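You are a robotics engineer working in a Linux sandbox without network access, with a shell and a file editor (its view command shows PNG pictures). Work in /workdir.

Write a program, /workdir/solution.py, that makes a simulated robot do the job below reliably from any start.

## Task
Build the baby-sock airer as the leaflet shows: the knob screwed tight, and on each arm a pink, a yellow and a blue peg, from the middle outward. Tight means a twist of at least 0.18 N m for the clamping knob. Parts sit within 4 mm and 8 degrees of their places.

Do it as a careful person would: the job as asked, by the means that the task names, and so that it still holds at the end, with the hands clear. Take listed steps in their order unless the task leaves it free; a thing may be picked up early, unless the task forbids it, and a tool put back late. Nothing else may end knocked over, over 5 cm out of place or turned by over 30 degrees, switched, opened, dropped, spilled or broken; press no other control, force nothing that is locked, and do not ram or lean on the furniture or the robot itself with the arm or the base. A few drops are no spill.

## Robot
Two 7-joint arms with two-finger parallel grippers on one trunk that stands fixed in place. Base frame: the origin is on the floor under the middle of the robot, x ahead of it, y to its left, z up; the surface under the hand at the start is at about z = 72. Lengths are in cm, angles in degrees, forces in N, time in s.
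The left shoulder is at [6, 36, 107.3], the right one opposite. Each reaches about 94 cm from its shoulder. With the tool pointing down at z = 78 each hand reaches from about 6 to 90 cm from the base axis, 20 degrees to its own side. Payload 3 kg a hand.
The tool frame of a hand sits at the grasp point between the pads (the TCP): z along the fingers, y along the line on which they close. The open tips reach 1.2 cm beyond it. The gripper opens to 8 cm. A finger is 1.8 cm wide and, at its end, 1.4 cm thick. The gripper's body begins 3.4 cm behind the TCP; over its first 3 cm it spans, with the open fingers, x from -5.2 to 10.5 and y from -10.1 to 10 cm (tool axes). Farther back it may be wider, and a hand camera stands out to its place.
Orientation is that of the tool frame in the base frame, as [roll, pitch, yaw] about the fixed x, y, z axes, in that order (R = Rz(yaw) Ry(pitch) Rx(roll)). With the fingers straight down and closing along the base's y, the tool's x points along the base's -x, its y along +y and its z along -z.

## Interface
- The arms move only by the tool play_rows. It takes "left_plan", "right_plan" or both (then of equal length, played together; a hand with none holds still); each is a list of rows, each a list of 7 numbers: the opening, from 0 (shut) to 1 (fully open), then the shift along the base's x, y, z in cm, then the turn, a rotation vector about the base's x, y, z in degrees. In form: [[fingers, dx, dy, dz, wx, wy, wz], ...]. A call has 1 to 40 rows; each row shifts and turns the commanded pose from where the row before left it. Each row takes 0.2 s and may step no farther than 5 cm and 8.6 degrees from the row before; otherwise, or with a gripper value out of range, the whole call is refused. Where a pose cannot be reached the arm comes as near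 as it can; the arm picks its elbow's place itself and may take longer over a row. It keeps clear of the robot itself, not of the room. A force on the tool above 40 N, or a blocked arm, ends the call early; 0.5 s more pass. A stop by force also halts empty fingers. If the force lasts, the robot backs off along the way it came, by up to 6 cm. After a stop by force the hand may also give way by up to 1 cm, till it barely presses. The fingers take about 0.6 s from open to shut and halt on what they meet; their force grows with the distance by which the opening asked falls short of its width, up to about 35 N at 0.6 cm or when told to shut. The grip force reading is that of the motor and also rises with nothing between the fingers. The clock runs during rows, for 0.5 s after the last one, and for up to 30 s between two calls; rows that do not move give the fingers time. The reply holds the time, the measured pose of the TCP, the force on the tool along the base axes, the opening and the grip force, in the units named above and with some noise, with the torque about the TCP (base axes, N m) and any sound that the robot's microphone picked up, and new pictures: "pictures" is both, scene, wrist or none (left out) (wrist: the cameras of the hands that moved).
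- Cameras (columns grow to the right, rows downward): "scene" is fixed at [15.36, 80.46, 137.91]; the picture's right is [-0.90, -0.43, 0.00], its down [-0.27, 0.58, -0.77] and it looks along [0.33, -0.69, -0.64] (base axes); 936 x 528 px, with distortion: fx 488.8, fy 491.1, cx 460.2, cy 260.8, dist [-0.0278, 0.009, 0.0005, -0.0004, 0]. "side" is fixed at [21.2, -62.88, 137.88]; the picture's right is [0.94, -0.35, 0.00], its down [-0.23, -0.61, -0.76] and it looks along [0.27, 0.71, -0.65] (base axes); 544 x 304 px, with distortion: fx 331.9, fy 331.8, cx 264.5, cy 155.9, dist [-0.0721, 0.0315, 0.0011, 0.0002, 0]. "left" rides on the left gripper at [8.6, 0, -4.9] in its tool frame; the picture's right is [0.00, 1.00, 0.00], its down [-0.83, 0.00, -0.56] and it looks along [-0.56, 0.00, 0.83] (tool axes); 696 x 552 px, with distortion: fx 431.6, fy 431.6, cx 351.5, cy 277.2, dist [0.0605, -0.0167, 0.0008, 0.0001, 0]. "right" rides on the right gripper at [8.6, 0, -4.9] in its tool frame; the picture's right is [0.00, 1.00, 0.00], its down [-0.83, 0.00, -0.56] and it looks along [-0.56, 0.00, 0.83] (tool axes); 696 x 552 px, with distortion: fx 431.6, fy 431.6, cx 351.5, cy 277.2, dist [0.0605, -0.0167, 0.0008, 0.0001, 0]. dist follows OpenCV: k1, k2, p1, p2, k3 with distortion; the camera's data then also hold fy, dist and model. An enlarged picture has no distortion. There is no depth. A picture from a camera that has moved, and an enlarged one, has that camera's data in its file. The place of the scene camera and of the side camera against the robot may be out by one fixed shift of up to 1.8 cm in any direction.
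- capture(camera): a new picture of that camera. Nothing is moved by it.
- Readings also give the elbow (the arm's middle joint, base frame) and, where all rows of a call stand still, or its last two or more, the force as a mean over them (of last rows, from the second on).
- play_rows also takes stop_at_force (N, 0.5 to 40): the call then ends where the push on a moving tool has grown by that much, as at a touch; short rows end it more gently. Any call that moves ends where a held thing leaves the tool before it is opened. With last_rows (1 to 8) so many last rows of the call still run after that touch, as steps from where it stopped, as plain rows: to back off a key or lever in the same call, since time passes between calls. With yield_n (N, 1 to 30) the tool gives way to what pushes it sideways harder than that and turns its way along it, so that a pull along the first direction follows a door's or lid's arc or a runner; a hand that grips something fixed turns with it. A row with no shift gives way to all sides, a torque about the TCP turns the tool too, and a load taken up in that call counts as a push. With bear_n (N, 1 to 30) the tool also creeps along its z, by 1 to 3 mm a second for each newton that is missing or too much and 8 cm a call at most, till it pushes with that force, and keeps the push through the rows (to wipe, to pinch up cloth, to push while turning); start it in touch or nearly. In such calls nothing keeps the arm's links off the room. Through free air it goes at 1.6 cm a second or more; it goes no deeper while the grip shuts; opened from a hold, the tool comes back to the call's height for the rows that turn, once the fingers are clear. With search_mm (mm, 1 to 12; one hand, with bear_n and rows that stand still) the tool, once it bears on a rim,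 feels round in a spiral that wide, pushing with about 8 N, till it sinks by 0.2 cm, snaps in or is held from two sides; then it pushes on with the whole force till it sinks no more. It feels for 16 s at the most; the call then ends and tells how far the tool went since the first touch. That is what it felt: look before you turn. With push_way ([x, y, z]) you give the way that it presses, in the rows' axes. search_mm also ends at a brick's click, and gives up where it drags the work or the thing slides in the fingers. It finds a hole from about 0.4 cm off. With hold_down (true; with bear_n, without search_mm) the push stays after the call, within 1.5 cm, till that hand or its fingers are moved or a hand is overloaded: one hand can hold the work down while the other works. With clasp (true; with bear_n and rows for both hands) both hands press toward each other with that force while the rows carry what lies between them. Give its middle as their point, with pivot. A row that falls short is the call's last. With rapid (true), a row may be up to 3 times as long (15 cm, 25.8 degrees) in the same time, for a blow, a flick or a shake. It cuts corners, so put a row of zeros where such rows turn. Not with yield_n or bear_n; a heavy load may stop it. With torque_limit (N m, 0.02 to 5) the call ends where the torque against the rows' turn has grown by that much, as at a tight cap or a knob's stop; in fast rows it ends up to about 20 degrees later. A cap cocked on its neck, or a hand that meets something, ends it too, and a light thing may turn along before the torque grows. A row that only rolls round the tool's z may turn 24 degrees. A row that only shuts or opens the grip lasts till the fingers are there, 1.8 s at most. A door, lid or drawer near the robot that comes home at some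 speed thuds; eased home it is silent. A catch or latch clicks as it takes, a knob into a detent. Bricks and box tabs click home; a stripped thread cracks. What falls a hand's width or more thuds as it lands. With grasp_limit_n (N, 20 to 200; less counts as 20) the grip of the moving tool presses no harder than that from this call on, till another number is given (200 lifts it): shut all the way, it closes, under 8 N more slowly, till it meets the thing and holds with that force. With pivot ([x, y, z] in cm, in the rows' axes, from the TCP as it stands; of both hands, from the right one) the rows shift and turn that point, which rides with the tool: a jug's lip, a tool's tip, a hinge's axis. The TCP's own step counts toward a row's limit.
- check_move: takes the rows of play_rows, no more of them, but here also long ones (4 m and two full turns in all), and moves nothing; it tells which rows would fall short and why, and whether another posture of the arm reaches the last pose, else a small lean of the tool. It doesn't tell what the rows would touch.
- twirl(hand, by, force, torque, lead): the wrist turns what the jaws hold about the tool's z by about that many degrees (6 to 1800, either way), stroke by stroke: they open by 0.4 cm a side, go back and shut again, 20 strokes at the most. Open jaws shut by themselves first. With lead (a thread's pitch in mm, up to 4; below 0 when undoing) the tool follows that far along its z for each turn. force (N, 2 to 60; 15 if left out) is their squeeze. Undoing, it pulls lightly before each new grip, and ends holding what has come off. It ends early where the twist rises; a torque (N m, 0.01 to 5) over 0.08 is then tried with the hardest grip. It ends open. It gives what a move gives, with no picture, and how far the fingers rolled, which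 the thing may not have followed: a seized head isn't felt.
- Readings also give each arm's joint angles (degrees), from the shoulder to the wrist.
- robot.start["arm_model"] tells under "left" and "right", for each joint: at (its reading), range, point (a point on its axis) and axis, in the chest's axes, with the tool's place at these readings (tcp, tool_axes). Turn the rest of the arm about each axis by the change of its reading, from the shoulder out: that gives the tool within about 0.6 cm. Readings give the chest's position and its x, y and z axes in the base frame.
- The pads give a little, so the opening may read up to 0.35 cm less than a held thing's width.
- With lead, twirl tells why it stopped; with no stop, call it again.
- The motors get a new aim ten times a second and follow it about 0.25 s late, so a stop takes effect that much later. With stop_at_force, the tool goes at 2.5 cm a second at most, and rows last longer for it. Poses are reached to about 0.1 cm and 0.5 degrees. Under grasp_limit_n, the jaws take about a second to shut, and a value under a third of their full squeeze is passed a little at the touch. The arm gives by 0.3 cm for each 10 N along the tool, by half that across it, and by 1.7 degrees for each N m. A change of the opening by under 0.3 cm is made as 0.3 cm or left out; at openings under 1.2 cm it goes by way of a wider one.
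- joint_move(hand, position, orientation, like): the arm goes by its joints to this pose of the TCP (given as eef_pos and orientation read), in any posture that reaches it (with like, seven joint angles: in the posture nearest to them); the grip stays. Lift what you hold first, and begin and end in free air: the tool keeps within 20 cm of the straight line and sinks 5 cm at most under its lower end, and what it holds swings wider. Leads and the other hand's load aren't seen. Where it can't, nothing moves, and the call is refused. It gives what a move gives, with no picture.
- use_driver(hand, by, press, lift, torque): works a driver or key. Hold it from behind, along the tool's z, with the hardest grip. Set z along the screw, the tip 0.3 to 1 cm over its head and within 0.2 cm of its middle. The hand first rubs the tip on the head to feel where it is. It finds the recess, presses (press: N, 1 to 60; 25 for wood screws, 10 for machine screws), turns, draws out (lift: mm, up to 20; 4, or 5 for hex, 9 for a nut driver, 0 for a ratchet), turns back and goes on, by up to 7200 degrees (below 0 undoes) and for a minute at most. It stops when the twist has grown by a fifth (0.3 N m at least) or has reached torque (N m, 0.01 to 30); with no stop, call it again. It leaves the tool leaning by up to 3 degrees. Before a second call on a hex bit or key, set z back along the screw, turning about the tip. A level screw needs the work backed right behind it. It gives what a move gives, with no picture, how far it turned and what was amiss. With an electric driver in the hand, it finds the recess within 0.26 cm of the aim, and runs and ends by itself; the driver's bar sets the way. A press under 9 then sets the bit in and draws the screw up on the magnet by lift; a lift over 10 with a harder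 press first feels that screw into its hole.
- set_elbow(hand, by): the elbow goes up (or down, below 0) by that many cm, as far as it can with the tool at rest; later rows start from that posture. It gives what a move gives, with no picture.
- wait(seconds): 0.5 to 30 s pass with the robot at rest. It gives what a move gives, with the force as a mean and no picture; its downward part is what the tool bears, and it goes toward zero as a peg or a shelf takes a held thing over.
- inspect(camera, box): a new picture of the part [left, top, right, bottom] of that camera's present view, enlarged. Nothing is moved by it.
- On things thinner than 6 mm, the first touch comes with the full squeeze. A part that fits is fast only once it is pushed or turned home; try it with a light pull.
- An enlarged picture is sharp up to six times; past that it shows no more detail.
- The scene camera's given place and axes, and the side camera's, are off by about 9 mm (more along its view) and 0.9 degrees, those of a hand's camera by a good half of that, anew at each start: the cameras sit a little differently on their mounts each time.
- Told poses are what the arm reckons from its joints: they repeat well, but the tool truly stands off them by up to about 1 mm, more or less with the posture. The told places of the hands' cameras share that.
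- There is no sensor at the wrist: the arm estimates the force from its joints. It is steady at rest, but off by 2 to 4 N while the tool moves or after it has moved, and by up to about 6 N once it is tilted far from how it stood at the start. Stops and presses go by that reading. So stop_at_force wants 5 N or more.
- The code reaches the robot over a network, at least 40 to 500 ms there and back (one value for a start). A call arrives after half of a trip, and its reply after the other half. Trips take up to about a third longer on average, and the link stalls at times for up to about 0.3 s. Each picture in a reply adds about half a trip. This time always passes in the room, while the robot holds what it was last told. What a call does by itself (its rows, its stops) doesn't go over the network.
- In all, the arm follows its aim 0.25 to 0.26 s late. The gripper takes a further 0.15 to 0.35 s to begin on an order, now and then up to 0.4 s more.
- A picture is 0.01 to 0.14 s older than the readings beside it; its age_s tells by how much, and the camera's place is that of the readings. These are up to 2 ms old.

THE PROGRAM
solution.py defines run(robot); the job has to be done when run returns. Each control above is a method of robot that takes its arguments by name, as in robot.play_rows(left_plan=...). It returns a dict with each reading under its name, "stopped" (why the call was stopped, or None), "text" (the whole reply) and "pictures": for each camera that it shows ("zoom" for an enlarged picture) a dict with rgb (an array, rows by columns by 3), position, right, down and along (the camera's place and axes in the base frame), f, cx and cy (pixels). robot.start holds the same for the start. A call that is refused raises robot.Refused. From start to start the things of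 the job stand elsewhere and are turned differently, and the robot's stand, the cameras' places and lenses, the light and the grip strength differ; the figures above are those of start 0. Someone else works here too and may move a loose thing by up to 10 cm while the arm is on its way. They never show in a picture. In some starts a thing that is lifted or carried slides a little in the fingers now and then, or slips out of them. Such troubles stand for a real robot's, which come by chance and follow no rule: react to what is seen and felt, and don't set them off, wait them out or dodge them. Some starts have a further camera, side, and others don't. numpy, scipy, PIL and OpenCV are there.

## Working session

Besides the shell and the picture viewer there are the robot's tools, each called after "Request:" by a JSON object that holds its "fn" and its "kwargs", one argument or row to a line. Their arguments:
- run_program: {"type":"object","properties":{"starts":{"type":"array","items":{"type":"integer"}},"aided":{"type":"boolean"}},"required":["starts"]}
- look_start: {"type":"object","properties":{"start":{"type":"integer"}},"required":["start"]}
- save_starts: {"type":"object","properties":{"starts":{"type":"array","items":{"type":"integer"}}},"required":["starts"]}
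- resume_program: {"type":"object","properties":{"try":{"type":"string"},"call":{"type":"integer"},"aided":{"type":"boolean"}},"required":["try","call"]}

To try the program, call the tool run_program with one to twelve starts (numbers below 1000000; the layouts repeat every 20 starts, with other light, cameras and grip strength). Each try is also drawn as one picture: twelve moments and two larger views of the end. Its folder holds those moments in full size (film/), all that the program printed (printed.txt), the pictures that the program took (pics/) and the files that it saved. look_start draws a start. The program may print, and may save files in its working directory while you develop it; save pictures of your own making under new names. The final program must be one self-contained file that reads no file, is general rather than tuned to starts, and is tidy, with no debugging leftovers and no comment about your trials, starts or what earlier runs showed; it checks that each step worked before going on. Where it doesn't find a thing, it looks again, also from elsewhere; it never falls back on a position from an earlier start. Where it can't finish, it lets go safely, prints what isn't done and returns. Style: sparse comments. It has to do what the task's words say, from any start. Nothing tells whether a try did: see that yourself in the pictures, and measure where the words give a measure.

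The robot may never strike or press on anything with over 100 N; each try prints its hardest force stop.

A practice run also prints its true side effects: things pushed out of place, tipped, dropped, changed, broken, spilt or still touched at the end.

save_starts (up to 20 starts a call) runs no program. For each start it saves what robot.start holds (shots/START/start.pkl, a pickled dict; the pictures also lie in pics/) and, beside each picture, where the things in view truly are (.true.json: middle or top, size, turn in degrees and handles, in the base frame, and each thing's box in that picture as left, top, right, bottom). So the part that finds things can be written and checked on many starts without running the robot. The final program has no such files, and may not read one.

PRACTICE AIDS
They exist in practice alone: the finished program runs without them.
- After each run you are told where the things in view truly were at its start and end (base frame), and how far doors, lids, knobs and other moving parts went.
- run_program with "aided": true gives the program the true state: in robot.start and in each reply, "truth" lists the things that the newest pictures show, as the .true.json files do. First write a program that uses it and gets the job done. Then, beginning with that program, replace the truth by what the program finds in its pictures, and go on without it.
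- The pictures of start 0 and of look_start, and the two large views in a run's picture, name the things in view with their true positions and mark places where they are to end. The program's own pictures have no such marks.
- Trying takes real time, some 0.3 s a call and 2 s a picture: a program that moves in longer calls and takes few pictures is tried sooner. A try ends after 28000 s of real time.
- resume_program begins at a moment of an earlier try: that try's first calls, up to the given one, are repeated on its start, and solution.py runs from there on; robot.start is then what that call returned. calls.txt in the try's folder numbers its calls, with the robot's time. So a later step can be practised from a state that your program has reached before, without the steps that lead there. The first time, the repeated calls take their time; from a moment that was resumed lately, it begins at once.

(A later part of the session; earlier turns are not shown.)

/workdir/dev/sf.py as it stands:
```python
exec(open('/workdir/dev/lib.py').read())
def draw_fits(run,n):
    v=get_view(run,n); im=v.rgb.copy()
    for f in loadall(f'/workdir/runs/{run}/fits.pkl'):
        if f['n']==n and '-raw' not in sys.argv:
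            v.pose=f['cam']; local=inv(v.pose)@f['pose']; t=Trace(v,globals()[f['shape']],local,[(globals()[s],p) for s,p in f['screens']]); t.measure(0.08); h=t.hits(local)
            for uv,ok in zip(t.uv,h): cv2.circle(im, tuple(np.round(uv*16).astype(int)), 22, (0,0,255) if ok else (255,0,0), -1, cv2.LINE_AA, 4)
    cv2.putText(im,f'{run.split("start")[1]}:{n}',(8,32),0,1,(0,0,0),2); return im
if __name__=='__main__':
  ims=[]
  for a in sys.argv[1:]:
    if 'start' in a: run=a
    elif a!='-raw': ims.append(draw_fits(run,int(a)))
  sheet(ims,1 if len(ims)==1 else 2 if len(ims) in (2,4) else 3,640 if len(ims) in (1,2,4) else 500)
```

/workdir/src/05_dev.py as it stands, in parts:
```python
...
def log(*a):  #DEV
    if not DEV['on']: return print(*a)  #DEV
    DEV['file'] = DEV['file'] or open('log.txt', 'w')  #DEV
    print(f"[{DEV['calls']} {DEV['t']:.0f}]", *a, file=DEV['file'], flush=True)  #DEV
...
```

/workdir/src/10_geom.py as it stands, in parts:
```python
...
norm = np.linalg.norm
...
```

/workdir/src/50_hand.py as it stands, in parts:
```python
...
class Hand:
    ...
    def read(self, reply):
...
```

View /tmp/m.png

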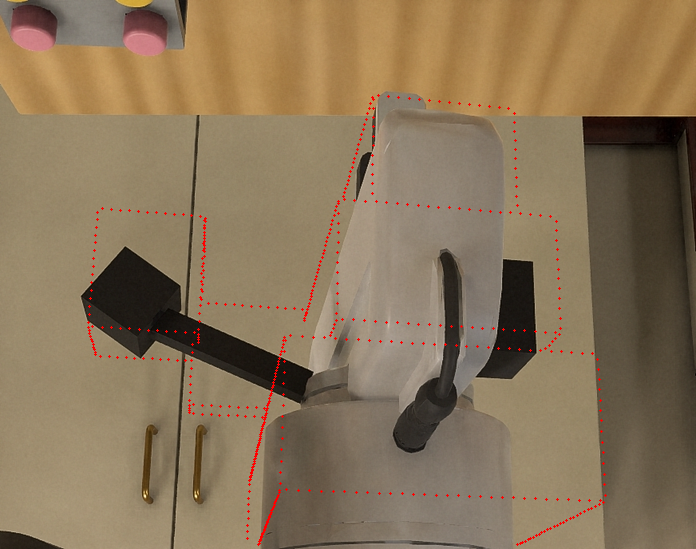

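Request:
{"fn": "run_program", "kwargs": {
  "starts": [1,3,5,6,7,8,9,10,11,13,14,19],
  "aided": true
}}

```text
start 1: the program ran to its end; ended at 673 s after 317 calls; force stops 0; side effects: airer blue peg0 is still touched; picture: runs/011_start1/film.png
truly, at the start (base frame, cm): weighted airer foot middle [49.7, 7.2, 74.3], turned 63.0 degrees; drip dish middle [52.5, 42.9, 73.4], turned -91.0 degrees; square mast middle [38.4, 31.1, 80.8], turned -91.0 degrees; square hub middle [38.7, 45.6, 73.6], turned 112.0 degrees; airer arm middle [54.6, -18.2, 74.4], turned -4.0 degrees; pink hanging peg middle [37.1, -24.1, 76.4], turned -94.0 degrees; yellow hanging peg middle [42.9, -20.5, 76.4], turned -94.0 degrees; blue hanging peg middle [37.6, -16.1, 76.4], turned -94.0 degrees; airer arm middle [54.2, -24.2, 74.4], turned -4.0 degrees; pink hanging peg middle [36.3, -36.1, 76.4], turned -94.0 degrees; yellow hanging peg middle [42.2, -32.4, 76.4], turned -94.0 degrees; blue hanging peg middle [36.8, -28.1, 76.4], turned -94.0 degrees; airer arm middle [53.9, -30.2, 74.4], turned -4.0 degrees; pink hanging peg middle [42.7, -24.5, 76.4], turned -94.0 degrees; yellow hanging peg middle [37.3, -20.1, 76.4], turned -94.0 degrees; blue hanging peg middle [43.2, -16.5, 76.4], turned -94.0 degrees
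truly, at the end (base frame, cm): weighted airer foot middle [49.7, 7.1, 74.3], turned 63.0 degrees; drip dish middle [49.6, 7.2, 74.5], turned -118.0 degrees; square mast middle [49.7, 7.1, 81.9], turned -117.0 degrees; square hub middle [49.7, 7.2, 86.8], turned 63.0 degrees; airer arm middle [46.2, 0.4, 87.4], turned -117.0 degrees; pink hanging peg middle [54.6, 4.6, 86.6], turned -27.0 degrees; yellow hanging peg middle [57.7, 3.1, 86.6], turned -27.0 degrees; blue hanging peg middle [55.1, 18.4, 93.2], turned -109.0 degrees; airer arm middle [56.4, 3.7, 87.4], turned -27.0 degrees; pink hanging peg middle [47.1, 2.2, 86.6], turned -117.0 degrees; yellow hanging peg middle [41.7, 11.3, 86.6], turned -27.0 degrees; blue hanging peg middle [36.9, -28.1, 76.4], turned -94.0 degrees; airer arm middle [52.9, 14.0, 87.4], turned 66.0 degrees; pink hanging peg middle [52.0, 12.2, 86.6], turned -114.0 degrees; yellow hanging peg middle [53.5, 15.3, 86.6], turned -115.0 degrees; blue hanging peg middle [38.7, 12.8, 86.6], turned -27.0 degrees
Not finished: the blue peg does not go in
real time 1659

start 3: the program ran to its end; ended at 743 s after 301 calls; force stops 0; side effects: none; picture: runs/011_start3/film.png
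truly, at the start (base frame, cm): weighted airer foot middle [50.2, 8.2, 74.3], turned 162.0 degrees; drip dish middle [51.4, 44.0, 73.4], turned -89.0 degrees; square mast middle [37.8, 31.7, 80.8], turned -89.0 degrees; square hub middle [36.2, 47.0, 73.6], turned 104.0 degrees; airer arm middle [51.4, -12.0, 74.4], turned 1.0 degrees; pink hanging peg middle [34.4, -19.2, 76.4], turned -89.0 degrees; yellow hanging peg middle [39.9, -15.1, 76.4], turned -89.0 degrees; blue hanging peg middle [34.3, -11.2, 76.4], turned -89.0 degrees; airer arm middle [51.5, -18.0, 74.4], turned 1.0 degrees; pink hanging peg middle [34.5, -31.2, 76.4], turned -89.0 degrees; yellow hanging peg middle [40.1, -27.1, 76.4], turned -89.0 degrees; blue hanging peg middle [34.4, -23.2, 76.4], turned -89.0 degrees; airer arm middle [51.6, -24.0, 74.4], turned 1.0 degrees; pink hanging peg middle [40.0, -19.1, 76.4], turned -89.0 degrees; yellow hanging peg middle [34.3, -15.2, 76.4], turned -89.0 degrees; blue hanging peg middle [39.9, -11.1, 76.4], turned -89.0 degrees
truly, at the end (base frame, cm): weighted airer foot middle [50.2, 8.2, 74.3], turned 161.0 degrees; drip dish middle [50.2, 8.2, 74.5], turned -153.0 degrees; square mast middle [50.2, 8.2, 81.9], turned -109.0 degrees; square hub middle [50.2, 8.2, 86.8], turned 71.0 degrees; airer arm middle [47.7, 1.1, 87.4], turned -109.0 degrees; pink hanging peg middle [48.3, 3.0, 86.6], turned -109.0 degrees; yellow hanging peg middle [41.7, 11.2, 86.6], turned -20.0 degrees; airer arm middle [52.7, 15.3, 87.4], turned 70.0 degrees; blue hanging peg middle [46.1, -3.5, 86.7], turned -109.0 degrees; airer arm middle [57.3, 5.7, 87.4], turned -20.0 degrees; blue hanging peg middle [38.5, 12.3, 86.6], turned -20.0 degrees; airer arm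 middle [43.1, 10.7, 87.4], turned 161.0 degrees; pink hanging peg middle [45.0, 10.1, 86.6], turned -19.0 degrees; yellow hanging peg middle [47.2, -0.3, 86.7], turned -108.0 degrees; clamping knob middle [50.2, 8.2, 90.0], turned -125.0 degrees; grey mast tray middle [46.5, 40.4, 73.2], turned -89.0 degrees
real time 1708

start 5: the program ran to its end; ended at 190 s after 66 calls; force stops 0; side effects: none; picture: runs/011_start5/film.png
truly, at the start (base frame, cm): weighted airer foot middle [49.2, 8.3, 74.3], turned 83.0 degrees; drip dish middle [51.9, 46.4, 73.4], turned -93.0 degrees; square mast middle [37.4, 35.2, 80.8], turned -93.0 degrees; square hub middle [38.9, 52.7, 73.6], turned 166.0 degrees; airer arm middle [52.0, -11.0, 74.4], turned 4.0 degrees; pink hanging peg middle [35.4, -19.1, 76.4], turned -86.0 degrees; yellow hanging peg middle [40.7, -14.8, 76.4], turned -86.0 degrees; blue hanging peg middle [34.8, -11.2, 76.4], turned -86.0 degrees; airer arm middle [52.4, -17.0, 74.4], turned 4.0 degrees; pink hanging peg middle [36.2, -31.1, 76.4], turned -86.0 degrees; yellow hanging peg middle [41.5, -26.7, 76.4], turned -86.0 degrees; blue hanging peg middle [35.7, -23.1, 76.4], turned -86.0 degrees; airer arm middle [52.8, -23.0, 74.4], turned 4.0 degrees; pink hanging peg middle [41.0, -18.8, 76.4], turned -86.0 degrees; yellow hanging peg middle [35.1, -15.1, 76.4], turned -86.0 degrees; blue hanging peg middle [40.4, -10.8, 76.4], turned -86.0 degrees
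truly, at the end (base frame, cm): weighted airer foot middle [49.2, 8.3, 74.3], turned 83.0 degrees; drip dish middle [49.3, 8.4, 74.5], turned -146.0 degrees; square mast middle [37.4, 35.2, 80.8], turned -93.0 degrees; square hub middle [38.9, 52.7, 73.6], turned 166.0 degrees; airer arm middle [52.0, -11.0, 74.4], turned 4.0 degrees; pink hanging peg middle [35.4, -19.1, 76.4], turned -86.0 degrees; yellow hanging peg middle [40.7, -14.8, 76.4], turned -86.0 degrees; blue hanging peg middle [34.8, -11.2, 76.4], turned -86.0 degrees; airer arm middle [52.4, -17.0, 74.4], turned 4.0 degrees; pink hanging peg middle [36.2, -31.1, 76.4], turned -86.0 degrees; yellow hanging peg middle [41.5, -26.7, 76.4], turned -86.0 degrees; blue hanging peg middle [35.7, -23.1, 76.4], turned -86.0 degrees; airer arm middle [52.8, -23.0, 74.4], turned 4.0 degrees; pink hanging peg middle [41.0, -18.8, 76.4], turned -86.0 degrees; yellow hanging peg middle [35.1, -15.1, 76.4], turned -86.0 degrees; blue hanging peg middle [40.4, -10.8, 76.4], turned -86.0 degrees
Not finished: the mast cannot be found
real time 369

start 6: the program ran to its end; ended at 202 s after 91 calls; force stops 0; side effects: none; picture: runs/011_start6/film.png
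truly, at the start (base frame, cm): weighted airer foot middle [52.5, -0.6, 74.3], turned -157.0 degrees; drip dish middle [56.9, 43.7, 73.4], turned -90.0 degrees; square mast middle [43.0, 31.7, 80.8], turned -90.0 degrees; square hub middle [43.3, 42.8, 73.6], turned 81.0 degrees; airer arm middle [60.9, -17.9, 74.4], turned -4.0 degrees; pink hanging peg middle [43.2, -23.6, 76.4], turned -94.0 degrees; yellow hanging peg middle [49.1, -20.0, 76.4], turned -94.0 degrees; blue hanging peg middle [43.9, -15.6, 76.4], turned -94.0 degrees; airer arm middle [60.4, -23.9, 74.4], turned -4.0 degrees; pink hanging peg middle [42.3, -35.5, 76.4], turned -94.0 degrees; yellow hanging peg middle [48.2, -32.0, 76.4], turned -94.0 degrees; blue hanging peg middle [42.9, -27.6, 76.4], turned -94.0 degrees; airer arm middle [60.0, -29.9, 74.4], turned -4.0 degrees; pink hanging peg middle [48.8, -24.0, 76.4], turned -94.0 degrees; yellow hanging peg middle [43.6, -19.6, 76.4], turned -94.0 degrees; blue hanging peg middle [49.5, -16.0, 76.4], turned -94.0 degrees
truly, at the end (base frame, cm): weighted airer foot middle [52.5, -0.6, 74.3], turned -157.0 degrees; drip dish middle [52.5, -0.6, 74.5], turned -157.0 degrees; square mast middle [52.6, -0.4, 82.0], turned -157.0 degrees; square hub middle [52.6, -0.3, 86.9], turned 22.0 degrees; airer arm middle [59.7, 2.6, 87.1], turned 22.0 degrees; pink hanging peg middle [43.2, -23.6, 76.4], turned -94.0 degrees; yellow hanging peg middle [49.1, -20.0, 76.4], turned -94.0 degrees; blue hanging peg middle [43.9, -15.6, 76.4], turned -94.0 degrees; airer arm middle [58.1, -26.7, 74.0], turned -5.0 degrees; pink hanging peg middle [42.3, -35.5, 76.4], turned -94.0 degrees; yellow hanging peg middle [48.2, -32.0, 76.4], turned -94.0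 degrees; blue hanging peg middle [42.9, -27.6, 76.4], turned -94.0 degrees; airer arm middle [59.9, -30.1, 74.4], turned -2.0 degrees; pink hanging peg middle [48.8, -24.0, 76.4], turned -94.0 degrees; yellow hanging peg middle [43.6, -19.6, 76.4], turned -94.0 degrees; blue hanging peg middle [49.5, -16.0, 76.4], turned -94.0 degrees
Not finished: no hand can take the arm to its place
real time 433

start 7: the program ran to its end; ended at 17 s after 9 calls; force stops 0; side effects: none; picture: runs/011_start7/film.png
truly, at the start (base frame, cm): weighted airer foot middle [47.7, 11.4, 74.3], turned 52.0 degrees; drip dish middle [52.1, 43.5, 73.4], turned -91.0 degrees; square mast middle [38.0, 31.8, 80.8], turned -91.0 degrees; square hub middle [37.3, 39.2, 73.6], turned -129.0 degrees; airer arm middle [54.8, -12.0, 74.4], turned -1.0 degrees; pink hanging peg middle [37.5, -18.8, 76.4], turned -91.0 degrees; yellow hanging peg middle [43.2, -14.8, 76.4], turned -91.0 degrees; blue hanging peg middle [37.6, -10.8, 76.4], turned -91.0 degrees; airer arm middle [54.7, -18.0, 74.4], turned -1.0 degrees; pink hanging peg middle [37.4, -30.8, 76.4], turned -91.0 degrees; yellow hanging peg middle [43.0, -26.8, 76.4], turned -91.0 degrees; blue hanging peg middle [37.5, -22.8, 76.4], turned -91.0 degrees; airer arm middle [54.6, -24.0, 74.4], turned -1.0 degrees; pink hanging peg middle [43.1, -18.8, 76.4], turned -91.0 degrees; yellow hanging peg middle [37.6, -14.8, 76.4], turned -91.0 degrees; blue hanging peg middle [43.2, -10.8, 76.4], turned -91.0 degrees
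truly, at the end (base frame, cm): weighted airer foot middle [47.7, 11.4, 74.3], turned 52.0 degrees; drip dish middle [52.1, 43.5, 73.4], turned -91.0 degrees; square mast middle [38.0, 31.8, 80.8], turned -91.0 degrees; square hub middle [37.3, 39.2, 73.6], turned -129.0 degrees; airer arm middle [54.8, -12.0, 74.4], turned -1.0 degrees; pink hanging peg middle [37.5, -18.8, 76.4], turned -91.0 degrees; yellow hanging peg middle [43.2, -14.8, 76.4], turned -91.0 degrees; blue hanging peg middle [37.6, -10.8, 76.4], turned -91.0 degrees; airer arm middle [54.7, -18.0, 74.4], turned -1.0 degrees; pink hanging peg middle [37.4, -30.8, 76.4], turned -91.0 degrees; yellow hanging peg middle [43.0, -26.8, 76.4], turned -91.0 degrees; blue hanging peg middle [37.5, -22.8, 76.4], turned -91.0 degrees; airer arm middle [54.6, -24.0, 74.4], turned -1.0 degrees; pink hanging peg middle [43.1, -18.8, 76.4], turned -91.0 degrees; yellow hanging peg middle [37.6, -14.8, 76.4], turned -91.0 degrees; blue hanging peg middle [43.2, -10.8, 76.4], turned -91.0 degrees
Not finished: not found: mast
real time 46

start 8: the program ran to its end; ended at 618 s after 283 calls; force stops 0; side effects: none; picture: runs/011_start8/film.png
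truly, at the start (base frame, cm): weighted airer foot middle [40.8, 6.8, 74.3], turned -45.0 degrees; drip dish middle [46.4, 38.9, 73.4], turned -87.0 degrees; square mast middle [33.1, 26.2, 80.8], turned -87.0 degrees; square hub middle [32.4, 41.0, 73.6], turned 43.0 degrees; airer arm middle [49.4, -17.5, 74.4], turned 0.0 degrees; pink hanging peg middle [32.2, -24.5, 76.4], turned -90.0 degrees; yellow hanging peg middle [37.8, -20.5, 76.4], turned -90.0 degrees; blue hanging peg middle [32.2, -16.5, 76.4], turned -90.0 degrees; airer arm middle [49.4, -23.5, 74.4], turned 0.0 degrees; pink hanging peg middle [32.2, -36.5, 76.4], turned -90.0 degrees; yellow hanging peg middle [37.8, -32.5, 76.4], turned -90.0 degrees; blue hanging peg middle [32.2, -28.5, 76.4], turned -90.0 degrees; airer arm middle [49.4, -29.5, 74.4], turned 0.0 degrees; pink hanging peg middle [37.8, -24.5, 76.4], turned -90.0 degrees; yellow hanging peg middle [32.2, -20.5, 76.4], turned -90.0 degrees; blue hanging peg middle [37.8, -16.5, 76.4], turned -90.0 degrees
truly, at the end (base frame, cm): weighted airer foot middle [40.9, 6.8, 74.3], turned -46.0 degrees; drip dish middle [40.9, 6.8, 74.5], turned -133.0 degrees; square mast middle [40.8, 6.8, 81.9], turned -136.0 degrees; square hub middle [40.8, 6.8, 86.8], turned -46.0 degrees; airer arm middle [35.4, 1.6, 87.4], turned -136.0 degrees; pink hanging peg middle [37.0, 10.9, 86.6], turned -46.0 degrees; yellow hanging peg middle [34.6, 13.3, 86.6], turned -46.0 degrees; blue hanging peg middle [31.9, -1.8, 86.7], turned -136.0 degrees; airer arm middle [46.1, 1.4, 87.4], turned -46.0 degrees; pink hanging peg middle [44.7, 2.8, 86.6], turned -46.0 degrees; yellow hanging peg middle [47.3, 13.0, 86.6], turned -136.0 degrees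; blue hanging peg middle [49.8, 15.4, 86.6], turned -136.0 degrees; airer arm middle [46.3, 12.0, 87.4], turned 44.0 degrees; pink hanging peg middle [36.8, 2.9, 86.6], turned -137.0 degrees; yellow hanging peg middle [34.3, 0.6, 86.7], turned -136.0 degrees; blue hanging peg middle [32.3, 15.7, 86.6], turned -46.0 degrees
real time 1384

start 9: the program ran to its end; ended at 657 s after 295 calls; force stops 0; side effects: none; picture: runs/011_start9/film.png
truly, at the start (base frame, cm): weighted airer foot middle [46.6, 7.8, 74.3], turned -38.0 degrees; drip dish middle [46.8, 42.1, 73.4], turned -92.0 degrees; square mast middle [32.6, 30.5, 80.8], turned -92.0 degrees; square hub middle [32.2, 46.5, 73.6], turned -42.0 degrees; airer arm middle [49.5, -15.6, 74.4], turned 1.0 degrees; pink hanging peg middle [32.5, -23.1, 76.4], turned -89.0 degrees; yellow hanging peg middle [38.0, -18.9, 76.4], turned -89.0 degrees; blue hanging peg middle [32.3, -15.1, 76.4], turned -89.0 degrees; airer arm middle [49.6, -21.6, 74.4], turned 1.0 degrees; pink hanging peg middle [32.8, -35.1, 76.4], turned -89.0 degrees; yellow hanging peg middle [38.3, -30.9, 76.4], turned -89.0 degrees; blue hanging peg middle [32.6, -27.1, 76.4], turned -89.0 degrees; airer arm middle [49.8, -27.6, 74.4], turned 1.0 degrees; pink hanging peg middle [38.1, -22.9, 76.4], turned -89.0 degrees; yellow hanging peg middle [32.4, -19.1, 76.4], turned -89.0 degrees; blue hanging peg middle [37.9, -14.9, 76.4], turned -89.0 degrees
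truly, at the end (base frame, cm): weighted airer foot middle [46.7, 7.9, 74.3], turned -37.0 degrees; drip dish middle [46.7, 7.9, 74.5], turned -128.0 degrees; square mast middle [46.7, 7.9, 81.9], turned -127.0 degrees; square hub middle [46.7, 7.9, 86.8], turned -130.0 degrees; airer arm middle [41.9, 2.1, 87.4], turned -130.0 degrees; pink hanging peg middle [43.1, 3.6, 86.6], turned -130.0 degrees; yellow hanging peg middle [39.9, 13.7, 86.6], turned -41.0 degrees; blue hanging peg middle [38.7, -1.7, 86.7], turned -130.0 degrees; airer arm middle [51.6, 13.6, 87.4], turned 50.0 degrees; pink hanging peg middle [51.0, 4.2, 86.6], turned -40.0 degrees; yellow hanging peg middle [53.6, 2.0, 86.6], turned -41.0 degrees; blue hanging peg middle [37.3, 15.9, 86.6], turned -41.0 degrees; airer arm middle [52.5, 2.9, 87.4], turned -41.0 degrees; pink hanging peg middle [50.3, 12.2, 86.6], turned -130.0 degrees; yellow hanging peg middle [52.5, 14.7, 86.6], turned -130.0 degrees; blue hanging peg middle [54.7, 17.4, 86.6], turned -130.0 degrees
real time 1565

start 10: the program ran to its end; ended at 837 s after 358 calls; force stops 0; side effects: none; picture: runs/011_start10/film.png
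truly, at the start (base frame, cm): weighted airer foot middle [48.5, 2.8, 74.3], turned -43.0 degrees; drip dish middle [50.3, 35.7, 73.4], turned -86.0 degrees; square mast middle [37.3, 22.8, 80.8], turned -86.0 degrees; square hub middle [36.9, 33.2, 73.6], turned 105.0 degrees; airer arm middle [53.6, -22.5, 74.4], turned -6.0 degrees; pink hanging peg middle [35.9, -27.7, 76.4], turned -96.0 degrees; yellow hanging peg middle [41.8, -24.3, 76.4], turned -96.0 degrees; blue hanging peg middle [36.7, -19.8, 76.4], turned -96.0 degrees; airer arm middle [53.0, -28.5, 74.4], turned -6.0 degrees; pink hanging peg middle [34.6, -39.6, 76.4], turned -96.0 degrees; yellow hanging peg middle [40.6, -36.2, 76.4], turned -96.0 degrees; blue hanging peg middle [35.4, -31.7, 76.4], turned -96.0 degrees; airer arm middle [52.4, -34.4, 74.4], turned -6.0 degrees; pink hanging peg middle [41.4, -28.3, 76.4], turned -96.0 degrees; yellow hanging peg middle [36.3, -23.7, 76.4], turned -96.0 degrees; blue hanging peg middle [42.3, -20.3, 76.4], turned -96.0 degrees
truly, at the end (base frame, cm): weighted airer foot middle [48.5, 2.8, 74.3], turned -44.0 degrees; drip dish middle [48.7, 2.8, 74.5], turned -129.0 degrees; square mast middle [48.6, 2.8, 81.9], turned -134.0 degrees; square hub middle [48.6, 2.8, 86.8], turned 46.0 degrees; airer arm middle [54.1, -2.4, 87.4], turned -43.0 degrees; pink hanging peg middle [52.5, 6.8, 86.6], turned -134.0 degrees; yellow hanging peg middle [55.1, -3.3, 86.6], turned -43.0 degrees; blue hanging peg middle [57.3, 11.6, 86.6], turned -134.0 degrees; airer arm middle [43.0, 7.9, 87.4], turned 139.0 degrees; pink hanging peg middle [44.7, -1.2, 86.6], turned -135.0 degrees; yellow hanging peg middle [41.9, 8.8, 86.6], turned -41.0 degrees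; blue hanging peg middle [40.0, -6.1, 86.7], turned -134.0 degrees; airer arm middle [43.3, -2.6, 87.4], turned -134.0 degrees; pink hanging peg middle [44.5, 6.6, 86.6], turned -42.0 degrees; yellow hanging peg middle [54.9, 9.2, 86.6], turned -134.0 degrees; blue hanging peg middle [57.6, -5.7, 86.6], turned -44.0 degrees
real time 1969

start 11: the program ran to its end; ended at 823 s after 325 calls; force stops 0; side effects: none; picture: runs/011_start11/film.png
truly, at the start (base frame, cm): weighted airer foot middle [51.8, 6.5, 74.3], turned 58.0 degrees; drip dish middle [50.9, 45.5, 73.4], turned -87.0 degrees; square mast middle [37.6, 32.7, 80.8], turned -87.0 degrees; square hub middle [36.9, 45.2, 73.6], turned -87.0 degrees; airer arm middle [53.8, -10.8, 74.4], turned -1.0 degrees; pink hanging peg middle [36.6, -17.6, 76.4], turned -91.0 degrees; yellow hanging peg middle [42.2, -13.7, 76.4], turned -91.0 degrees; blue hanging peg middle [36.7, -9.6, 76.4], turned -91.0 degrees; airer arm middle [53.8, -16.8, 74.4], turned -1.0 degrees; pink hanging peg middle [36.5, -29.6, 76.4], turned -91.0 degrees; yellow hanging peg middle [42.1, -25.7, 76.4], turned -91.0 degrees; blue hanging peg middle [36.5, -21.6, 76.4], turned -91.0 degrees; airer arm middle [53.7, -22.8, 74.4], turned -1.0 degrees; pink hanging peg middle [42.2, -17.7, 76.4], turned -91.0 degrees; yellow hanging peg middle [36.6, -13.6, 76.4], turned -91.0 degrees; blue hanging peg middle [42.3, -9.7, 76.4], turned -91.0 degrees
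truly, at the end (base frame, cm): weighted airer foot middle [51.6, 6.4, 74.3], turned 55.0 degrees; drip dish middle [51.6, 6.3, 74.5], turned -122.0 degrees; square mast middle [51.6, 6.4, 81.9], turned -125.0 degrees; square hub middle [51.6, 6.4, 86.8], turned -127.0 degrees; airer arm middle [47.1, 0.3, 87.4], turned -126.0 degrees; pink hanging peg middle [48.2, 1.9, 86.6], turned -126.0 degrees; yellow hanging peg middle [57.1, 13.5, 86.6], turned -128.0 degrees; blue hanging peg middle [59.2, 16.2, 86.6], turned -128.0 degrees; airer arm middle [56.2, 12.4, 87.4], turned 52.0 degrees; pink hanging peg middle [56.0, 3.0, 86.6], turned -38.0 degrees; yellow hanging peg middle [58.7, 0.9, 86.6], turned -38.0 degrees; blue hanging peg middle [41.8, 14.0, 86.6], turned -38.0 degrees; airer arm middle [57.6, 1.8, 87.4], turned -38.0 degrees; pink hanging peg middle [55.0, 10.9, 86.6], turned -128.0 degrees; yellow hanging peg middle [46.3, -0.8, 86.6], turned -126.0 degrees; blue hanging peg middle [61.4, -1.2, 86.6], turned -37.0 degrees
real time 1827

start 13: the program ran to its end; ended at 681 s after 308 calls; force stops 0; side effects: none; picture: runs/011_start13/film.png
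truly, at the start (base frame, cm): weighted airer foot middle [42.8, 19.8, 74.3], turned 44.0 degrees; drip dish middle [47.1, 56.2, 73.4], turned -94.0 degrees; square mast middle [32.4, 45.1, 80.8], turned -94.0 degrees; square hub middle [32.1, 51.5, 73.6], turned 76.0 degrees; airer arm middle [46.8, -3.1, 74.4], turned 2.0 degrees; pink hanging peg middle [29.8, -10.6, 76.4], turned -88.0 degrees; yellow hanging peg middle [35.3, -6.4, 76.4], turned -88.0 degrees; blue hanging peg middle [29.6, -2.6, 76.4], turned -88.0 degrees; airer arm middle [46.9, -9.1, 74.4], turned 2.0 degrees; pink hanging peg middle [30.1, -22.5, 76.4], turned -88.0 degrees; yellow hanging peg middle [35.6, -18.4, 76.4], turned -88.0 degrees; blue hanging peg middle [29.9, -14.6, 76.4], turned -88.0 degrees; airer arm middle [47.1, -15.1, 74.4], turned 2.0 degrees; pink hanging peg middle [35.4, -10.4, 76.4], turned -88.0 degrees; yellow hanging peg middle [29.7, -6.6, 76.4], turned -88.0 degrees; blue hanging peg middle [35.2, -2.4, 76.4], turned -88.0 degrees
truly, at the end (base frame, cm): weighted airer foot middle [42.8, 19.8, 74.3], turned 44.0 degrees; drip dish middle [42.8, 19.8, 74.5], turned -139.0 degrees; square mast middle [42.8, 19.8, 81.9], turned -136.0 degrees; square hub middle [42.8, 19.8, 86.8], turned 134.0 degrees; airer arm middle [37.5, 25.2, 87.4], turned 134.0 degrees; pink hanging peg middle [46.8, 23.7, 86.6], turned 45.0 degrees; yellow hanging peg middle [36.3, 13.5, 86.6], turned -136.0 degrees; blue hanging peg middle [51.6, 28.4, 86.6], turned 44.0 degrees; airer arm middle [48.0, 14.3, 87.4], turned -46.0 degrees; pink hanging peg middle [46.6, 15.8, 86.6], turned -46.0 degrees; yellow hanging peg middle [36.5, 26.3, 86.6], turned -46.0 degrees; blue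 hanging peg middle [51.4, 10.8, 86.6], turned -46.0 degrees; airer arm middle [48.2, 25.1, 87.4], turned 44.0 degrees; pink hanging peg middle [38.7, 15.9, 86.6], turned -136.0 degrees; yellow hanging peg middle [49.2, 26.1, 86.6], turned 44.0 degrees; blue hanging peg middle [33.9, 11.1, 86.7], turned -136.0 degrees
real time 1619

start 14: the program ran to its end; ended at 718 s after 306 calls; force stops 0; side effects: none; picture: runs/011_start14/film.png
truly, at the start (base frame, cm): weighted airer foot middle [48.6, 4.9, 74.3], turned 158.0 degrees; drip dish middle [50.9, 46.3, 73.4], turned -86.0 degrees; square mast middle [37.8, 33.4, 80.8], turned -86.0 degrees; square hub middle [37.9, 39.7, 73.6], turned 4.0 degrees; airer arm middle [52.5, -12.4, 74.4], turned -1.0 degrees; pink hanging peg middle [35.3, -19.3, 76.4], turned -91.0 degrees; yellow hanging peg middle [40.9, -15.3, 76.4], turned -91.0 degrees; blue hanging peg middle [35.3, -11.3, 76.4], turned -91.0 degrees; airer arm middle [52.4, -18.4, 74.4], turned -1.0 degrees; pink hanging peg middle [35.2, -31.3, 76.4], turned -91.0 degrees; yellow hanging peg middle [40.8, -27.3, 76.4], turned -91.0 degrees; blue hanging peg middle [35.2, -23.3, 76.4], turned -91.0 degrees; airer arm middle [52.4, -24.4, 74.4], turned -1.0 degrees; pink hanging peg middle [40.9, -19.3, 76.4], turned -91.0 degrees; yellow hanging peg middle [35.3, -15.3, 76.4], turned -91.0 degrees; blue hanging peg middle [40.9, -11.3, 76.4], turned -91.0 degrees
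truly, at the end (base frame, cm): weighted airer foot middle [48.6, 5.0, 74.3], turned 155.0 degrees; drip dish middle [48.7, 5.0, 74.5], turned -156.0 degrees; square mast middle [48.7, 5.0, 81.9], turned -115.0 degrees; square hub middle [48.6, 5.0, 86.8], turned -27.0 degrees; airer arm middle [55.4, 1.6, 87.4], turned -27.0 degrees; pink hanging peg middle [46.0, 0.1, 86.6], turned -117.0 degrees; yellow hanging peg middle [40.6, 9.2, 86.6], turned -29.0 degrees; blue hanging peg middle [37.7, 10.8, 86.6], turned -27.0 degrees; airer arm middle [45.2, -1.7, 87.4], turned -117.0 degrees; pink hanging peg middle [43.7, 7.6, 86.6], turned -28.0 degrees; yellow hanging peg middle [56.7, 0.9, 86.6], turned -27.0 degrees; blue hanging peg middle [54.3, 16.1, 86.6], turned -117.0 degrees; airer arm middle [42.0, 8.5, 87.4], turned 153.0 degrees; pink hanging peg middle [51.2, 10.0, 86.6], turned -117.0 degrees; yellow hanging peg middle [52.8, 13.0, 86.6], turned -117.0 degrees; blue hanging peg middle [43.0, -6.0, 86.7], turned -117.0 degrees
real time 1638

start 19: the program ran to its end; ended at 735 s after 278 calls; force stops 0; side effects: none; picture: runs/011_start19/film.png
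truly, at the start (base frame, cm): weighted airer foot middle [41.2, -2.9, 74.3], turned 26.0 degrees; drip dish middle [46.9, 34.7, 73.4], turned -90.0 degrees; square mast middle [33.0, 22.8, 80.8], turned -90.0 degrees; square hub middle [31.7, 37.0, 73.6], turned 66.0 degrees; airer arm middle [47.7, -21.7, 74.4], turned 6.0 degrees; pink hanging peg middle [31.4, -30.5, 76.4], turned -84.0 degrees; yellow hanging peg middle [36.6, -25.9, 76.4], turned -84.0 degrees; blue hanging peg middle [30.6, -22.6, 76.4], turned -84.0 degrees; airer arm middle [48.4, -27.7, 74.4], turned 6.0 degrees; pink hanging peg middle [32.7, -42.5, 76.4], turned -84.0 degrees; yellow hanging peg middle [37.9, -37.9, 76.4], turned -84.0 degrees; blue hanging peg middle [31.9, -34.5, 76.4], turned -84.0 degrees; airer arm middle [49.0, -33.6, 74.4], turned 6.0 degrees; pink hanging peg middle [37.0, -29.9, 76.4], turned -84.0 degrees; yellow hanging peg middle [31.0, -26.6, 76.4], turned -84.0 degrees; blue hanging peg middle [36.1, -22.0, 76.4], turned -84.0 degrees
truly, at the end (base frame, cm): weighted airer foot middle [40.9, -3.1, 74.3], turned 20.0 degrees; drip dish middle [41.0, -3.0, 74.5], turned -159.0 degrees; square mast middle [40.9, -3.0, 81.9], turned -160.0 degrees; square hub middle [40.9, -3.0, 86.8], turned 19.0 degrees; airer arm middle [43.4, -10.2, 87.4], turned -71.0 degrees; pink hanging peg middle [42.8, -8.3, 86.6], turned -71.0 degrees; yellow hanging peg middle [38.0, 5.5, 86.6], turned -71.0 degrees; blue hanging peg middle [30.5, -22.6, 76.4], turned -84.0 degrees; airer arm middle [48.1, -0.5, 87.4], turned 20.0 degrees; pink hanging peg middle [46.2, -1.1, 86.6], turned 20.0 degrees; yellow hanging peg middle [32.5, -6.0, 86.7], turned 19.0 degrees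; blue hanging peg middle [31.8, -34.5, 76.4], turned -84.0 degrees; airer arm middle [33.8, -5.5, 87.4], turned -161.0 degrees; pink hanging peg middle [39.0, 2.3, 86.6], turned -71.0 degrees; yellow hanging peg middle [49.4, 0.0, 86.6], turned 19.0 degrees; blue hanging peg middle [36.1, -22.0, 76.4], turned -84.0 degrees
Not finished: the yellow peg cannot be found
real time 1572
```

```bash
cd /workdir; cat > dev/sum.py <<'E'
import sys,glob,re
import numpy as np
for d in sorted(glob.glob(f'/workdir/runs/{sys.argv[1]}_start*'),key=lambda d:int(d.split('start')[1])):
    L=open(d+'/log.txt').read().splitlines(); print('##',d.split('/')[-1],L[-1][:12],'jiggles',sum('JIGGLE 0' in l for l in L),'+',sum('JIGGLE' in l and 'JIGGLE 0' not in l for l in L),'neck',sum(bool(re.search(r'lower \[.* 1\.[0-4]\d? *\] \[',l)) for l in L))
    for l in L:
        m=re.search(r'fit \d+ (.*) share ([\d.]+) of \d+ moved \[(.*?)\]',l)
        show=any(k in l for k in ('SETBACK','DROP','FOUND','] find','NOTE')) or ('twirl' in l and '-t' in sys.argv) or re.search(r'stopped in.*(limit|blocked|left the|leav)',l)
        if m and 'detect' not in l and 'rack' not in l and 'identify' not in l and '-f' in sys.argv:
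            v=np.array(m[3].split(),float); show=show or float(m[2])<0.62 or np.linalg.norm(v[:3])>1.3 or np.linalg.norm(v[3:])>6
        if show: print('  ',re.sub(r' +',' ',l)[:200])
E
python3 dev/sum.py 011 -f
```

```text
## 011_start1 [317 672] No jiggles 3 + 2 neck 3
   [17 30] fit 17 foot share 0.00 of 0 moved [0. 0. 0. 0. 0. 0.] at [49.71 7.31 74.17]
   [121 254] fit 121 knob share 0.59 of 170 moved [-0.36 0.26 0.16 1.64 1.87 -0. ] at [49.39 7.54 90.24]
   [182 444] fit 182 pink peg share 0.70 of 70 moved [-0.12 -0.16 1.53 0.36 -0.75 0.16] at [47.04 2.02 88.18]
   [188 456] fit 188 pink peg share 0.77 of 66 moved [-0.11 -0.14 1.49 0.62 -0.16 0.08] at [47.05 2.07 88.15]
   [317 672] SETBACK the blue peg does not go in
## 011_start3 [301 743]    jiggles 3 + 0 neck 4
   [95 186] fit 95 hub share 0.53 of 102 moved [ 0.29 -0.2 0.15 -0.98 0.17 -2.6 ] at [50.35 8.03 87.02]
## 011_start5 [66 190] Not jiggles 0 + 0 neck 0
   [26 62] fit 26 mast share 0.24 of 316 moved [-0.18 0.15 0.01 0.21 1.02 -0.12] at [36.96 32.18 80.82]
   [26 62] SETBACK the mast is not where it was
   [26 62] find mast [37.14 32.03 80.81]
   [66 190] SETBACK the mast cannot be found
## 011_start6 [91 202] Not jiggles 0 + 0 neck 0
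   [52 116] fit 52 arm share 0.21 of 335 moved [ 0.07 -0.01 0.07 0.02 0.09 0.06] at [ 60.51 -23.92 74.41]
   [52 116] SETBACK the arm is not where it was
   [52 116] find arm [ 60.44 -23.91 74.35]
   [64 150] FOUND arm [ 58.1 -26.83 73.93] tilt 18 yaw -4
   [91 202] SETBACK no hand can take the arm to its place
## 011_start7 [9 16] Not f jiggles 0 + 0 neck 0
## 011_start8 [283 618]    jiggles 0 + 0 neck 6
## 011_start9 [295 656]    jiggles 1 + 1 neck 2
   [125 353] SETBACK the left hand did not get there (out of reach)
   [127 355] SETBACK the left hand did not get there (out of reach)
   [184 457] fit 184 pink peg share 0.64 of 64 moved [ 0.04 -0.14 1.31 -0.09 -0.6 -0.13] at [50.94 4.18 87.94]
## 011_start10 [358 837]    jiggles 4 + 2 neck 6
   [16 38] . play_ l 11 [50.31 34.66 76.87] F [-1.3 2.1 0.8] w 0.0 q [ 22 23 -15 145 26 14 -48] stopped in row 1 (left hand): the held thing left the tool; the commanded p 
   [16 38] DROP dish [50.27 34.68 76.01]
   [16 38] SETBACK the dish left the fingers
   [16 38] find dish [50.27 34.68 76.01]
   [22 47] FOUND dish [50.2 35.6 73.34] tilt 0 yaw 0
   [67 128] . play_ r 3 [ 52.3 -34.44 78.26] F [ 0.9 1. -1. ] w 0.0 q [ 2 23 0 135 3 33 5] stopped in row 3 (right hand): the held thing left the tool; the commanded 
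   [67 128] DROP arm [ 52.55 -34.46 76.72]
   [67 128] SETBACK the arm left the fingers
   [67 128] find arm [ 52.55 -34.46 76.72]
   [75 153] FOUND arm [ 52.42 -34.33 74.38] tilt 0 yaw -7
   [150 348] fit 150 knob share 0.58 of 184 moved [-0.47 0.3 0.08 1.43 1.6 -0. ] at [48.09 3.19 90.07]
## 011_start11 [325 823]    jiggles 5 + 1 neck 7
   [12 31] fit 12 dish share 0.99 of 374 moved [-1.04 -1.33 0.09 -0.12 0.1 -0. ] at [49.84 44.09 73.43]
   [120 309] fit 120 knob share 0.54 of 172 moved [-0.15 0.17 0.18 1.14 1.39 0. ] at [51.59 6.71 90.23]
   [133 423] fit 133 arm share 0.99 of 204 moved [-0.76 0.37 -0.07 -0.07 0.41 -6.2 ] at [46.97 0.41 87.37]
   [159 479] fit 159 arm share 0.95 of 185 moved [ 0.58 0.49 0.05 0.32 -0.01 -6.26] at [45.91 11.05 87.48]
   [179 519] fit 179 arm share 0.99 of 173 moved [-0.5 -0.79 -0.05 -0.17 0.39 -6.5 ] at [57.69 1.67 87.42]
## 011_start13 [308 681]    jiggles 4 + 1 neck 8
   [38 71] SETBACK the fingers did not get round the hub (stopped in row 8 (left hand): the force on the tool changed by as much as was asked; the commanded pose now lies on the row's line, as far along 
## 011_start14 [306 718]    jiggles 3 + 1 neck 6
   [194 491] fit 194 pink peg share 0.77 of 83 moved [ 0.08 -0.2 1.46 -0.32 1.79 -0.01] at [43.8 7.5 88.05]
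## 011_start19 [278 735] No jiggles 2 + 1 neck 7
   [116 299] fit 116 knob share 0.56 of 183 moved [-0.22 0.34 0.14 1.23 0.94 0. ] at [40.9 -2.44 90.13]
   [248 665] fit 248 yellow peg share 0.52 of 77 moved [ 0.21 -0.17 0.56 0.38 0.18 -0.04] at [ 44.03 -11.55 87.18]
   [248 665] SETBACK the yellow peg is not in its place
   [248 665] find yellow peg [ 43.82 -11.38 86.62]
   [278 735] SETBACK the yellow peg cannot be found
```

```bash
cd /workdir; grep -h -A2 "twirl" runs/011_start*/log.txt | grep -v "^--\|  fit" | sed -E 's/ +/ /g; s/F \[[^]]*\]//; s/q \[[^]]*\]//; s/the twist at the wrist rose to the//' | cut -c1-150 | paste - - | cut -c1-210; tail -42 runs/011_start1/log.txt | grep -v '\]     \.' | cut -c1-130
```

```text
[120 254] . twirl l 0 [49.75 7.19 91.3 ]  w 4.44  {'fingers rolled': 1030.0, 'strokes': 7}	[121 254] seated [-0.48 0.08 0.16 0.59 2.41 0. ] 0.59
[122 315] . twirl l 0 [49.74 7.18 90.94]  w 4.23  {'fingers rolled': 910.0, 'strokes': 6}	[123 315] seated [ 0.12 -0.03 0.09 0.06 0.02 -0. ] 0.93
[124 350] . twirl l 0 [49.75 7.22 90.86]  w 4.23   torque asked for {'fingers rolled': 257.0, 'strokes': 4}	[125 350] seated [ 0.02 -0.03 0.01 0.02 0.26 0. ] 0.83
[149 348] . twirl l 0 [48.57 2.92 91.3 ]  w 4.35  {'fingers rolled': 1020.0, 'strokes': 7}	[150 348] seated [-0.59 -0.1 0.08 -0.04 2.15 0. ] 0.58
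[151 410] . twirl l 0 [48.59 2.94 90.93]  w 4.25  {'fingers rolled': 940.0, 'strokes': 6}	[152 410] seated [ 0.11 -0.09 0.08 0.1 -0.12 0. ] 0.92
[153 446] . twirl l 0 [48.5 3.06 90.9 ]  w 4.25   torque asked for {'fingers rolled': 227.0, 'strokes': 4}	[154 446] seated [ 0.02 -0.02 0.02 -0.03 -0.02 0. ] 0.86
[119 309] . twirl l 0 [51.63 6.6 91.32]  w 4.51  {'fingers rolled': 1090.0, 'strokes': 7}	[120 309] seated [-0.25 0.07 0.18 0.23 1.78 0. ] 0.54
[121 374] . twirl l 0 [51.53 6.57 91.18]  w 4.46  {'fingers rolled': 940.0, 'strokes': 6}	[122 374] seated [ 0.16 -0.05 0.03 -0.23 0.31 -0. ] 0.91
[123 402] . twirl l 0 [51.55 6.52 91.14]  w 4.43   torque asked for {'fingers rolled': 154.0, 'strokes': 3}	[124 402] seated [ 0.1 -0.15 -0. -0.04 0.28 -0. ] 0.88
[114 259] . twirl l 0 [42.65 19.77 91.14]  w 4.5  {'fingers rolled': 1110.0, 'strokes': 7}	[115 259] seated [ 0.13 -0.05 0.24 0.02 -0.15 -0. ] 0.88
[116 326] . twirl l 0 [42.66 19.68 90.69]  w 4.52  {'fingers rolled': 900.0, 'strokes': 6}	[117 326] seated [ 0.15 -0.07 -0.06 -0.02 -0.08 0. ] 0.9
[118 353] . twirl l 0 [42.61 19.71 90.68]  w 4.54   torque asked for {'fingers rolled': 136.0, 'strokes': 3}	[119 353] seated [ 0.17 0. -0.07 0.33 -0.12 -0. ] 0.87
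[116 267] . twirl l 0 [48.57 5. 91.33]  w 4.48  {'fingers rolled': 1080.0, 'strokes': 7}	[117 267] seated [-0.15 0.06 0.24 0.69 0.81 -0. ] 0.72
[118 330] . twirl l 0 [48.64 5.01 91.17]  w 4.48  {'fingers rolled': 930.0, 'strokes': 6}	[119 330] seated [ 0.07 -0.07 0.07 -0.03 0.07 -0. ] 0.92
[120 355] . twirl l 0 [48.66 4.96 91.12]  w 4.52   torque asked for {'fingers rolled': 143.0, 'strokes': 3}	[121 355] seated [ 0.06 -0. 0.03 0.08 0.26 -0. ] 0.87
[115 299] . twirl l 0 [41.21 -2.78 91.29]  w 4.39  {'fingers rolled': 1100.0, 'strokes': 7}	[116 299] seated [-0.26 0.34 0.14 1.15 1.03 0. ] 0.56
[117 363] . twirl l 0 [41.04 -2.92 90.99]  w 4.34  {'fingers rolled': 910.0, 'strokes': 6}	[118 363] seated [ 0.06 -0.07 0.09 -0.09 -0.26 0. ] 0.88
[119 391] . twirl l 0 [41.06 -2.94 90.96]  w 4.24   torque asked for {'fingers rolled': 179.0, 'strokes': 3}	[120 391] seated [-0.09 -0.26 0.04 -0.05 -0.29 -0. ] 0.89
[116 292] . twirl l 0 [50.31 8.15 91.13]  w 4.45  {'fingers rolled': 1130.0, 'strokes': 7}	[117 292] seated [-0.28 0.06 0.35 0.62 0.48 -0. ] 0.74
[118 355] . twirl l 0 [50.23 8.12 90.92]  w 4.22  {'fingers rolled': 910.0, 'strokes': 6}	[119 355] seated [ 0.01 -0.03 0.19 0.07 -0.33 0. ] 0.86
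[120 382] . twirl l 0 [50.2 8.1 90.88]  w 4.22   torque asked for {'fingers rolled': 154.0, 'strokes': 3}	[121 382] seated [-0. 0.01 0.14 0.26 -0.4 -0. ] 0.91
[118 261] . twirl l 0 [40.85 6.81 91.27]  w 4.51  {'fingers rolled': 1140.0, 'strokes': 7}	[119 261] seated [-0.59 0.04 0.05 0.26 1.47 -0. ] 0.66
[120 326] . twirl l 0 [40.75 6.74 91.03]  w 4.51  {'fingers rolled': 900.0, 'strokes': 6}	[121 326] seated [ 0.06 0.07 0.05 0.04 -0.21 0. ] 0.88
[122 352] . twirl l 0 [40.73 6.65 91.03]  w 4.53   torque asked for {'fingers rolled': 142.0, 'strokes': 3}	[123 352] seated [ 0.01 0.11 0. -0.02 -0.35 -0. ] 0.85
[116 258] . twirl l 0 [46.73 8.13 91.28]  w 4.35  {'fingers rolled': 1100.0, 'strokes': 7}	[117 258] seated [ 0.04 -0.07 0.4 -0.05 -0.09 0. ] 0.96
[118 319] . twirl l 0 [46.57 7.88 90.92]  w 4.22  {'fingers rolled': 900.0, 'strokes': 6}	[119 319] seated [ 0.04 -0.07 0.08 0.12 -0.07 0. ] 0.92
[120 345] . twirl l 0 [46.68 8.02 90.94]  w 4.22   torque asked for {'fingers rolled': 153.0, 'strokes': 3}	[121 345] seated [ 0.08 0.09 0.06 -0.05 0.21 -0. ] 0.86
[294 639]   fit 294 blue peg share 1.00 of 52 moved [ 0.09  0.01 -0.    0.    0.    0.  ] at [ 37.69 -16.09  76.41]
[295 642]   grasp miss [-0.06  0.05  0.02  0.31  0.08 -0.04]
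[299 649]   fit 299 blue peg share 0.69 of 170 moved [ 0.02 -0.09 -0.16 -0.17  0.25  0.51] at [55.6  18.01 93.06]
[299 649]   fit 299 arm share 0.92 of 97 moved [-0.02  0.01 -0.01  0.06 -0.    0.4 ] at [53.15 13.86 87.39]
[300 650]   line up [0.01 0.01 6.3 ]
[301 652]   lower [0.05 0.06 4.45] [-0.9 -2.8  2. ]
[302 654]   lower [0.03 0.02 4.4 ] [-1.8 -0.6  2.3]
[305 656]   fit 305 blue peg share 0.76 of 169 moved [ 0.04  0.12  0.01  2.36 -1.69  1.7 ] at [55.49 18.18 93.13]
[305 656]   fit 305 arm share 0.92 of 104 moved [-0.03  0.05 -0.01  0.13 -0.07  0.33] at [53.13 13.91 87.38]
[306 658]   line up [-0.07  0.11  6.37]
[307 658]   line up [-0.04  0.04  6.25]
[308 661]   lower [ 0.14 -0.04  4.4 ] [-0.9 -0.9  1.4]
[309 662]   lower [-0.02  0.04  4.08] [-1.1 -0.5  1.2]
[312 665]   fit 312 blue peg share 0.87 of 171 moved [-0.02 -0.02 -0.   -0.04  0.53  1.22] at [55.42 18.15 93.22]
[312 665]   fit 312 arm share 0.92 of 102 moved [-0.12  0.07 -0.02  0.03 -0.02  1.37] at [53.   13.98 87.36]
[313 666]   line up [-0.07  0.08  6.39]
[314 667]   line up [-0.02  0.03  6.16]
[315 670]   lower [0.03 0.   3.94] [-2.  -1.3  1.9]
[316 671]   lower [0.02 0.04 3.51] [ 1.6 -0.3  2.8]
[317 672] SETBACK the blue peg does not go in
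[317 672] Not finished: the blue peg does not go in
```

```bash
cd /workdir; awk '/^\[2[89][0-9]/ || /^\[30[0-3]/' runs/011_start1/log.txt | grep -v '\]     \.' | tail -16 | cut -c1-130;  python3 dev/sf.py 011_start1 182 311 011_start19 248 011_start9 184 011_start3 95 011_start13 36
```

```text
[285 625]   fit 285 arm share 0.96 of 103 moved [-0.12 -0.08  0.03  0.21  0.28  0.78] at [43.06 10.64 87.34]
[286 626]   line up [-0.02  0.13  6.34]
[287 627]   line up [ 0.01 -0.    6.25]
[288 632]   lower [0.16 0.02 0.92] [-3.2  0.6  0.7]
[291 634]   fit 291 arm share 0.94 of 71 moved [ 0.05 -0.02 -0.02 -0.05 -0.05 -0.05] at [43.1  10.63 87.33]
[291 634]   fit 291 blue peg share 0.98 of 43 moved [-0.01  0.   -0.04 -0.3  -0.25 -0.04] at [38.77 12.84 86.59]
[291 634]   seated [ 0.02 -0.   -0.04  0.15  0.36 -0.05] 0.98
[291 634] ===== blue peg
[291 634] choose blue peg right 1.16 lean 0 0 yaw -180 short 0
[294 639]   fit 294 blue peg share 1.00 of 52 moved [ 0.09  0.01 -0.    0.    0.    0.  ] at [ 37.69 -16.09  76.41]
[295 642]   grasp miss [-0.06  0.05  0.02  0.31  0.08 -0.04]
[299 649]   fit 299 blue peg share 0.69 of 170 moved [ 0.02 -0.09 -0.16 -0.17  0.25  0.51] at [55.6  18.01 93.06]
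[299 649]   fit 299 arm share 0.92 of 97 moved [-0.02  0.01 -0.01  0.06 -0.    0.4 ] at [53.15 13.86 87.39]
[300 650]   line up [0.01 0.01 6.3 ]
[301 652]   lower [0.05 0.06 4.45] [-0.9 -2.8  2. ]
[302 654]   lower [0.03 0.02 4.4 ] [-1.8 -0.6  2.3]Traceback (most recent call last):
  File "/workdir/dev/sf.py", line 13, in <module>
    elif a!='-raw': ims.append(draw_fits(run,int(a)))
                               ~~~~~~~~~^^^^^^^^^^^^
  File "/workdir/dev/sf.py", line 3, in draw_fits
    v=get_view(run,n); im=v.rgb.copy()
  File "<string>", line 30, in get_view
KeyError: 311
```

View /tmp/m.png

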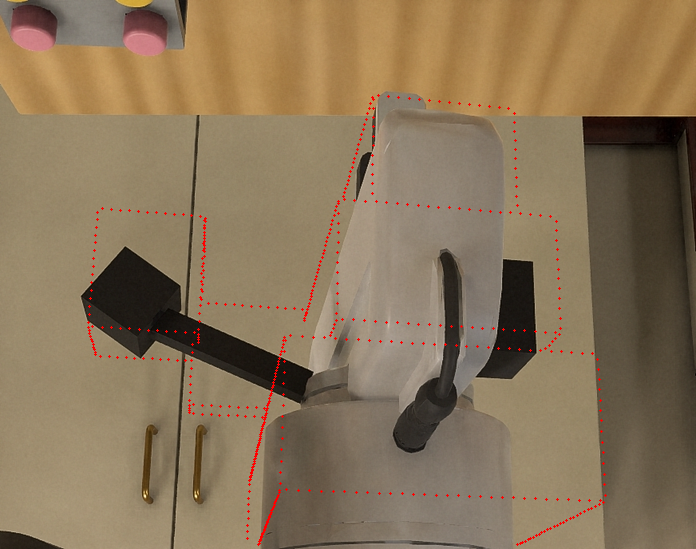

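```bash
cd /workdir; grep "fit.* hub" runs/011_start13/log.txt | head -2 | cut -c1-60; python3 dev/sf.py 011_start1 182 299 312 011_start19 248 011_start3 95 011_start13 $(grep "\]   fit [0-9]* hub" runs/011_start13/log.txt | head -1 | awk '{print $4}')
```

```text
[3 2]   fit 2 detect hub share 0.85 of 339 moved [ 0.01 -0.1
[3 2]   fit 2 detect hub share 0.85 of 339 moved [ 0.01  0.1
```

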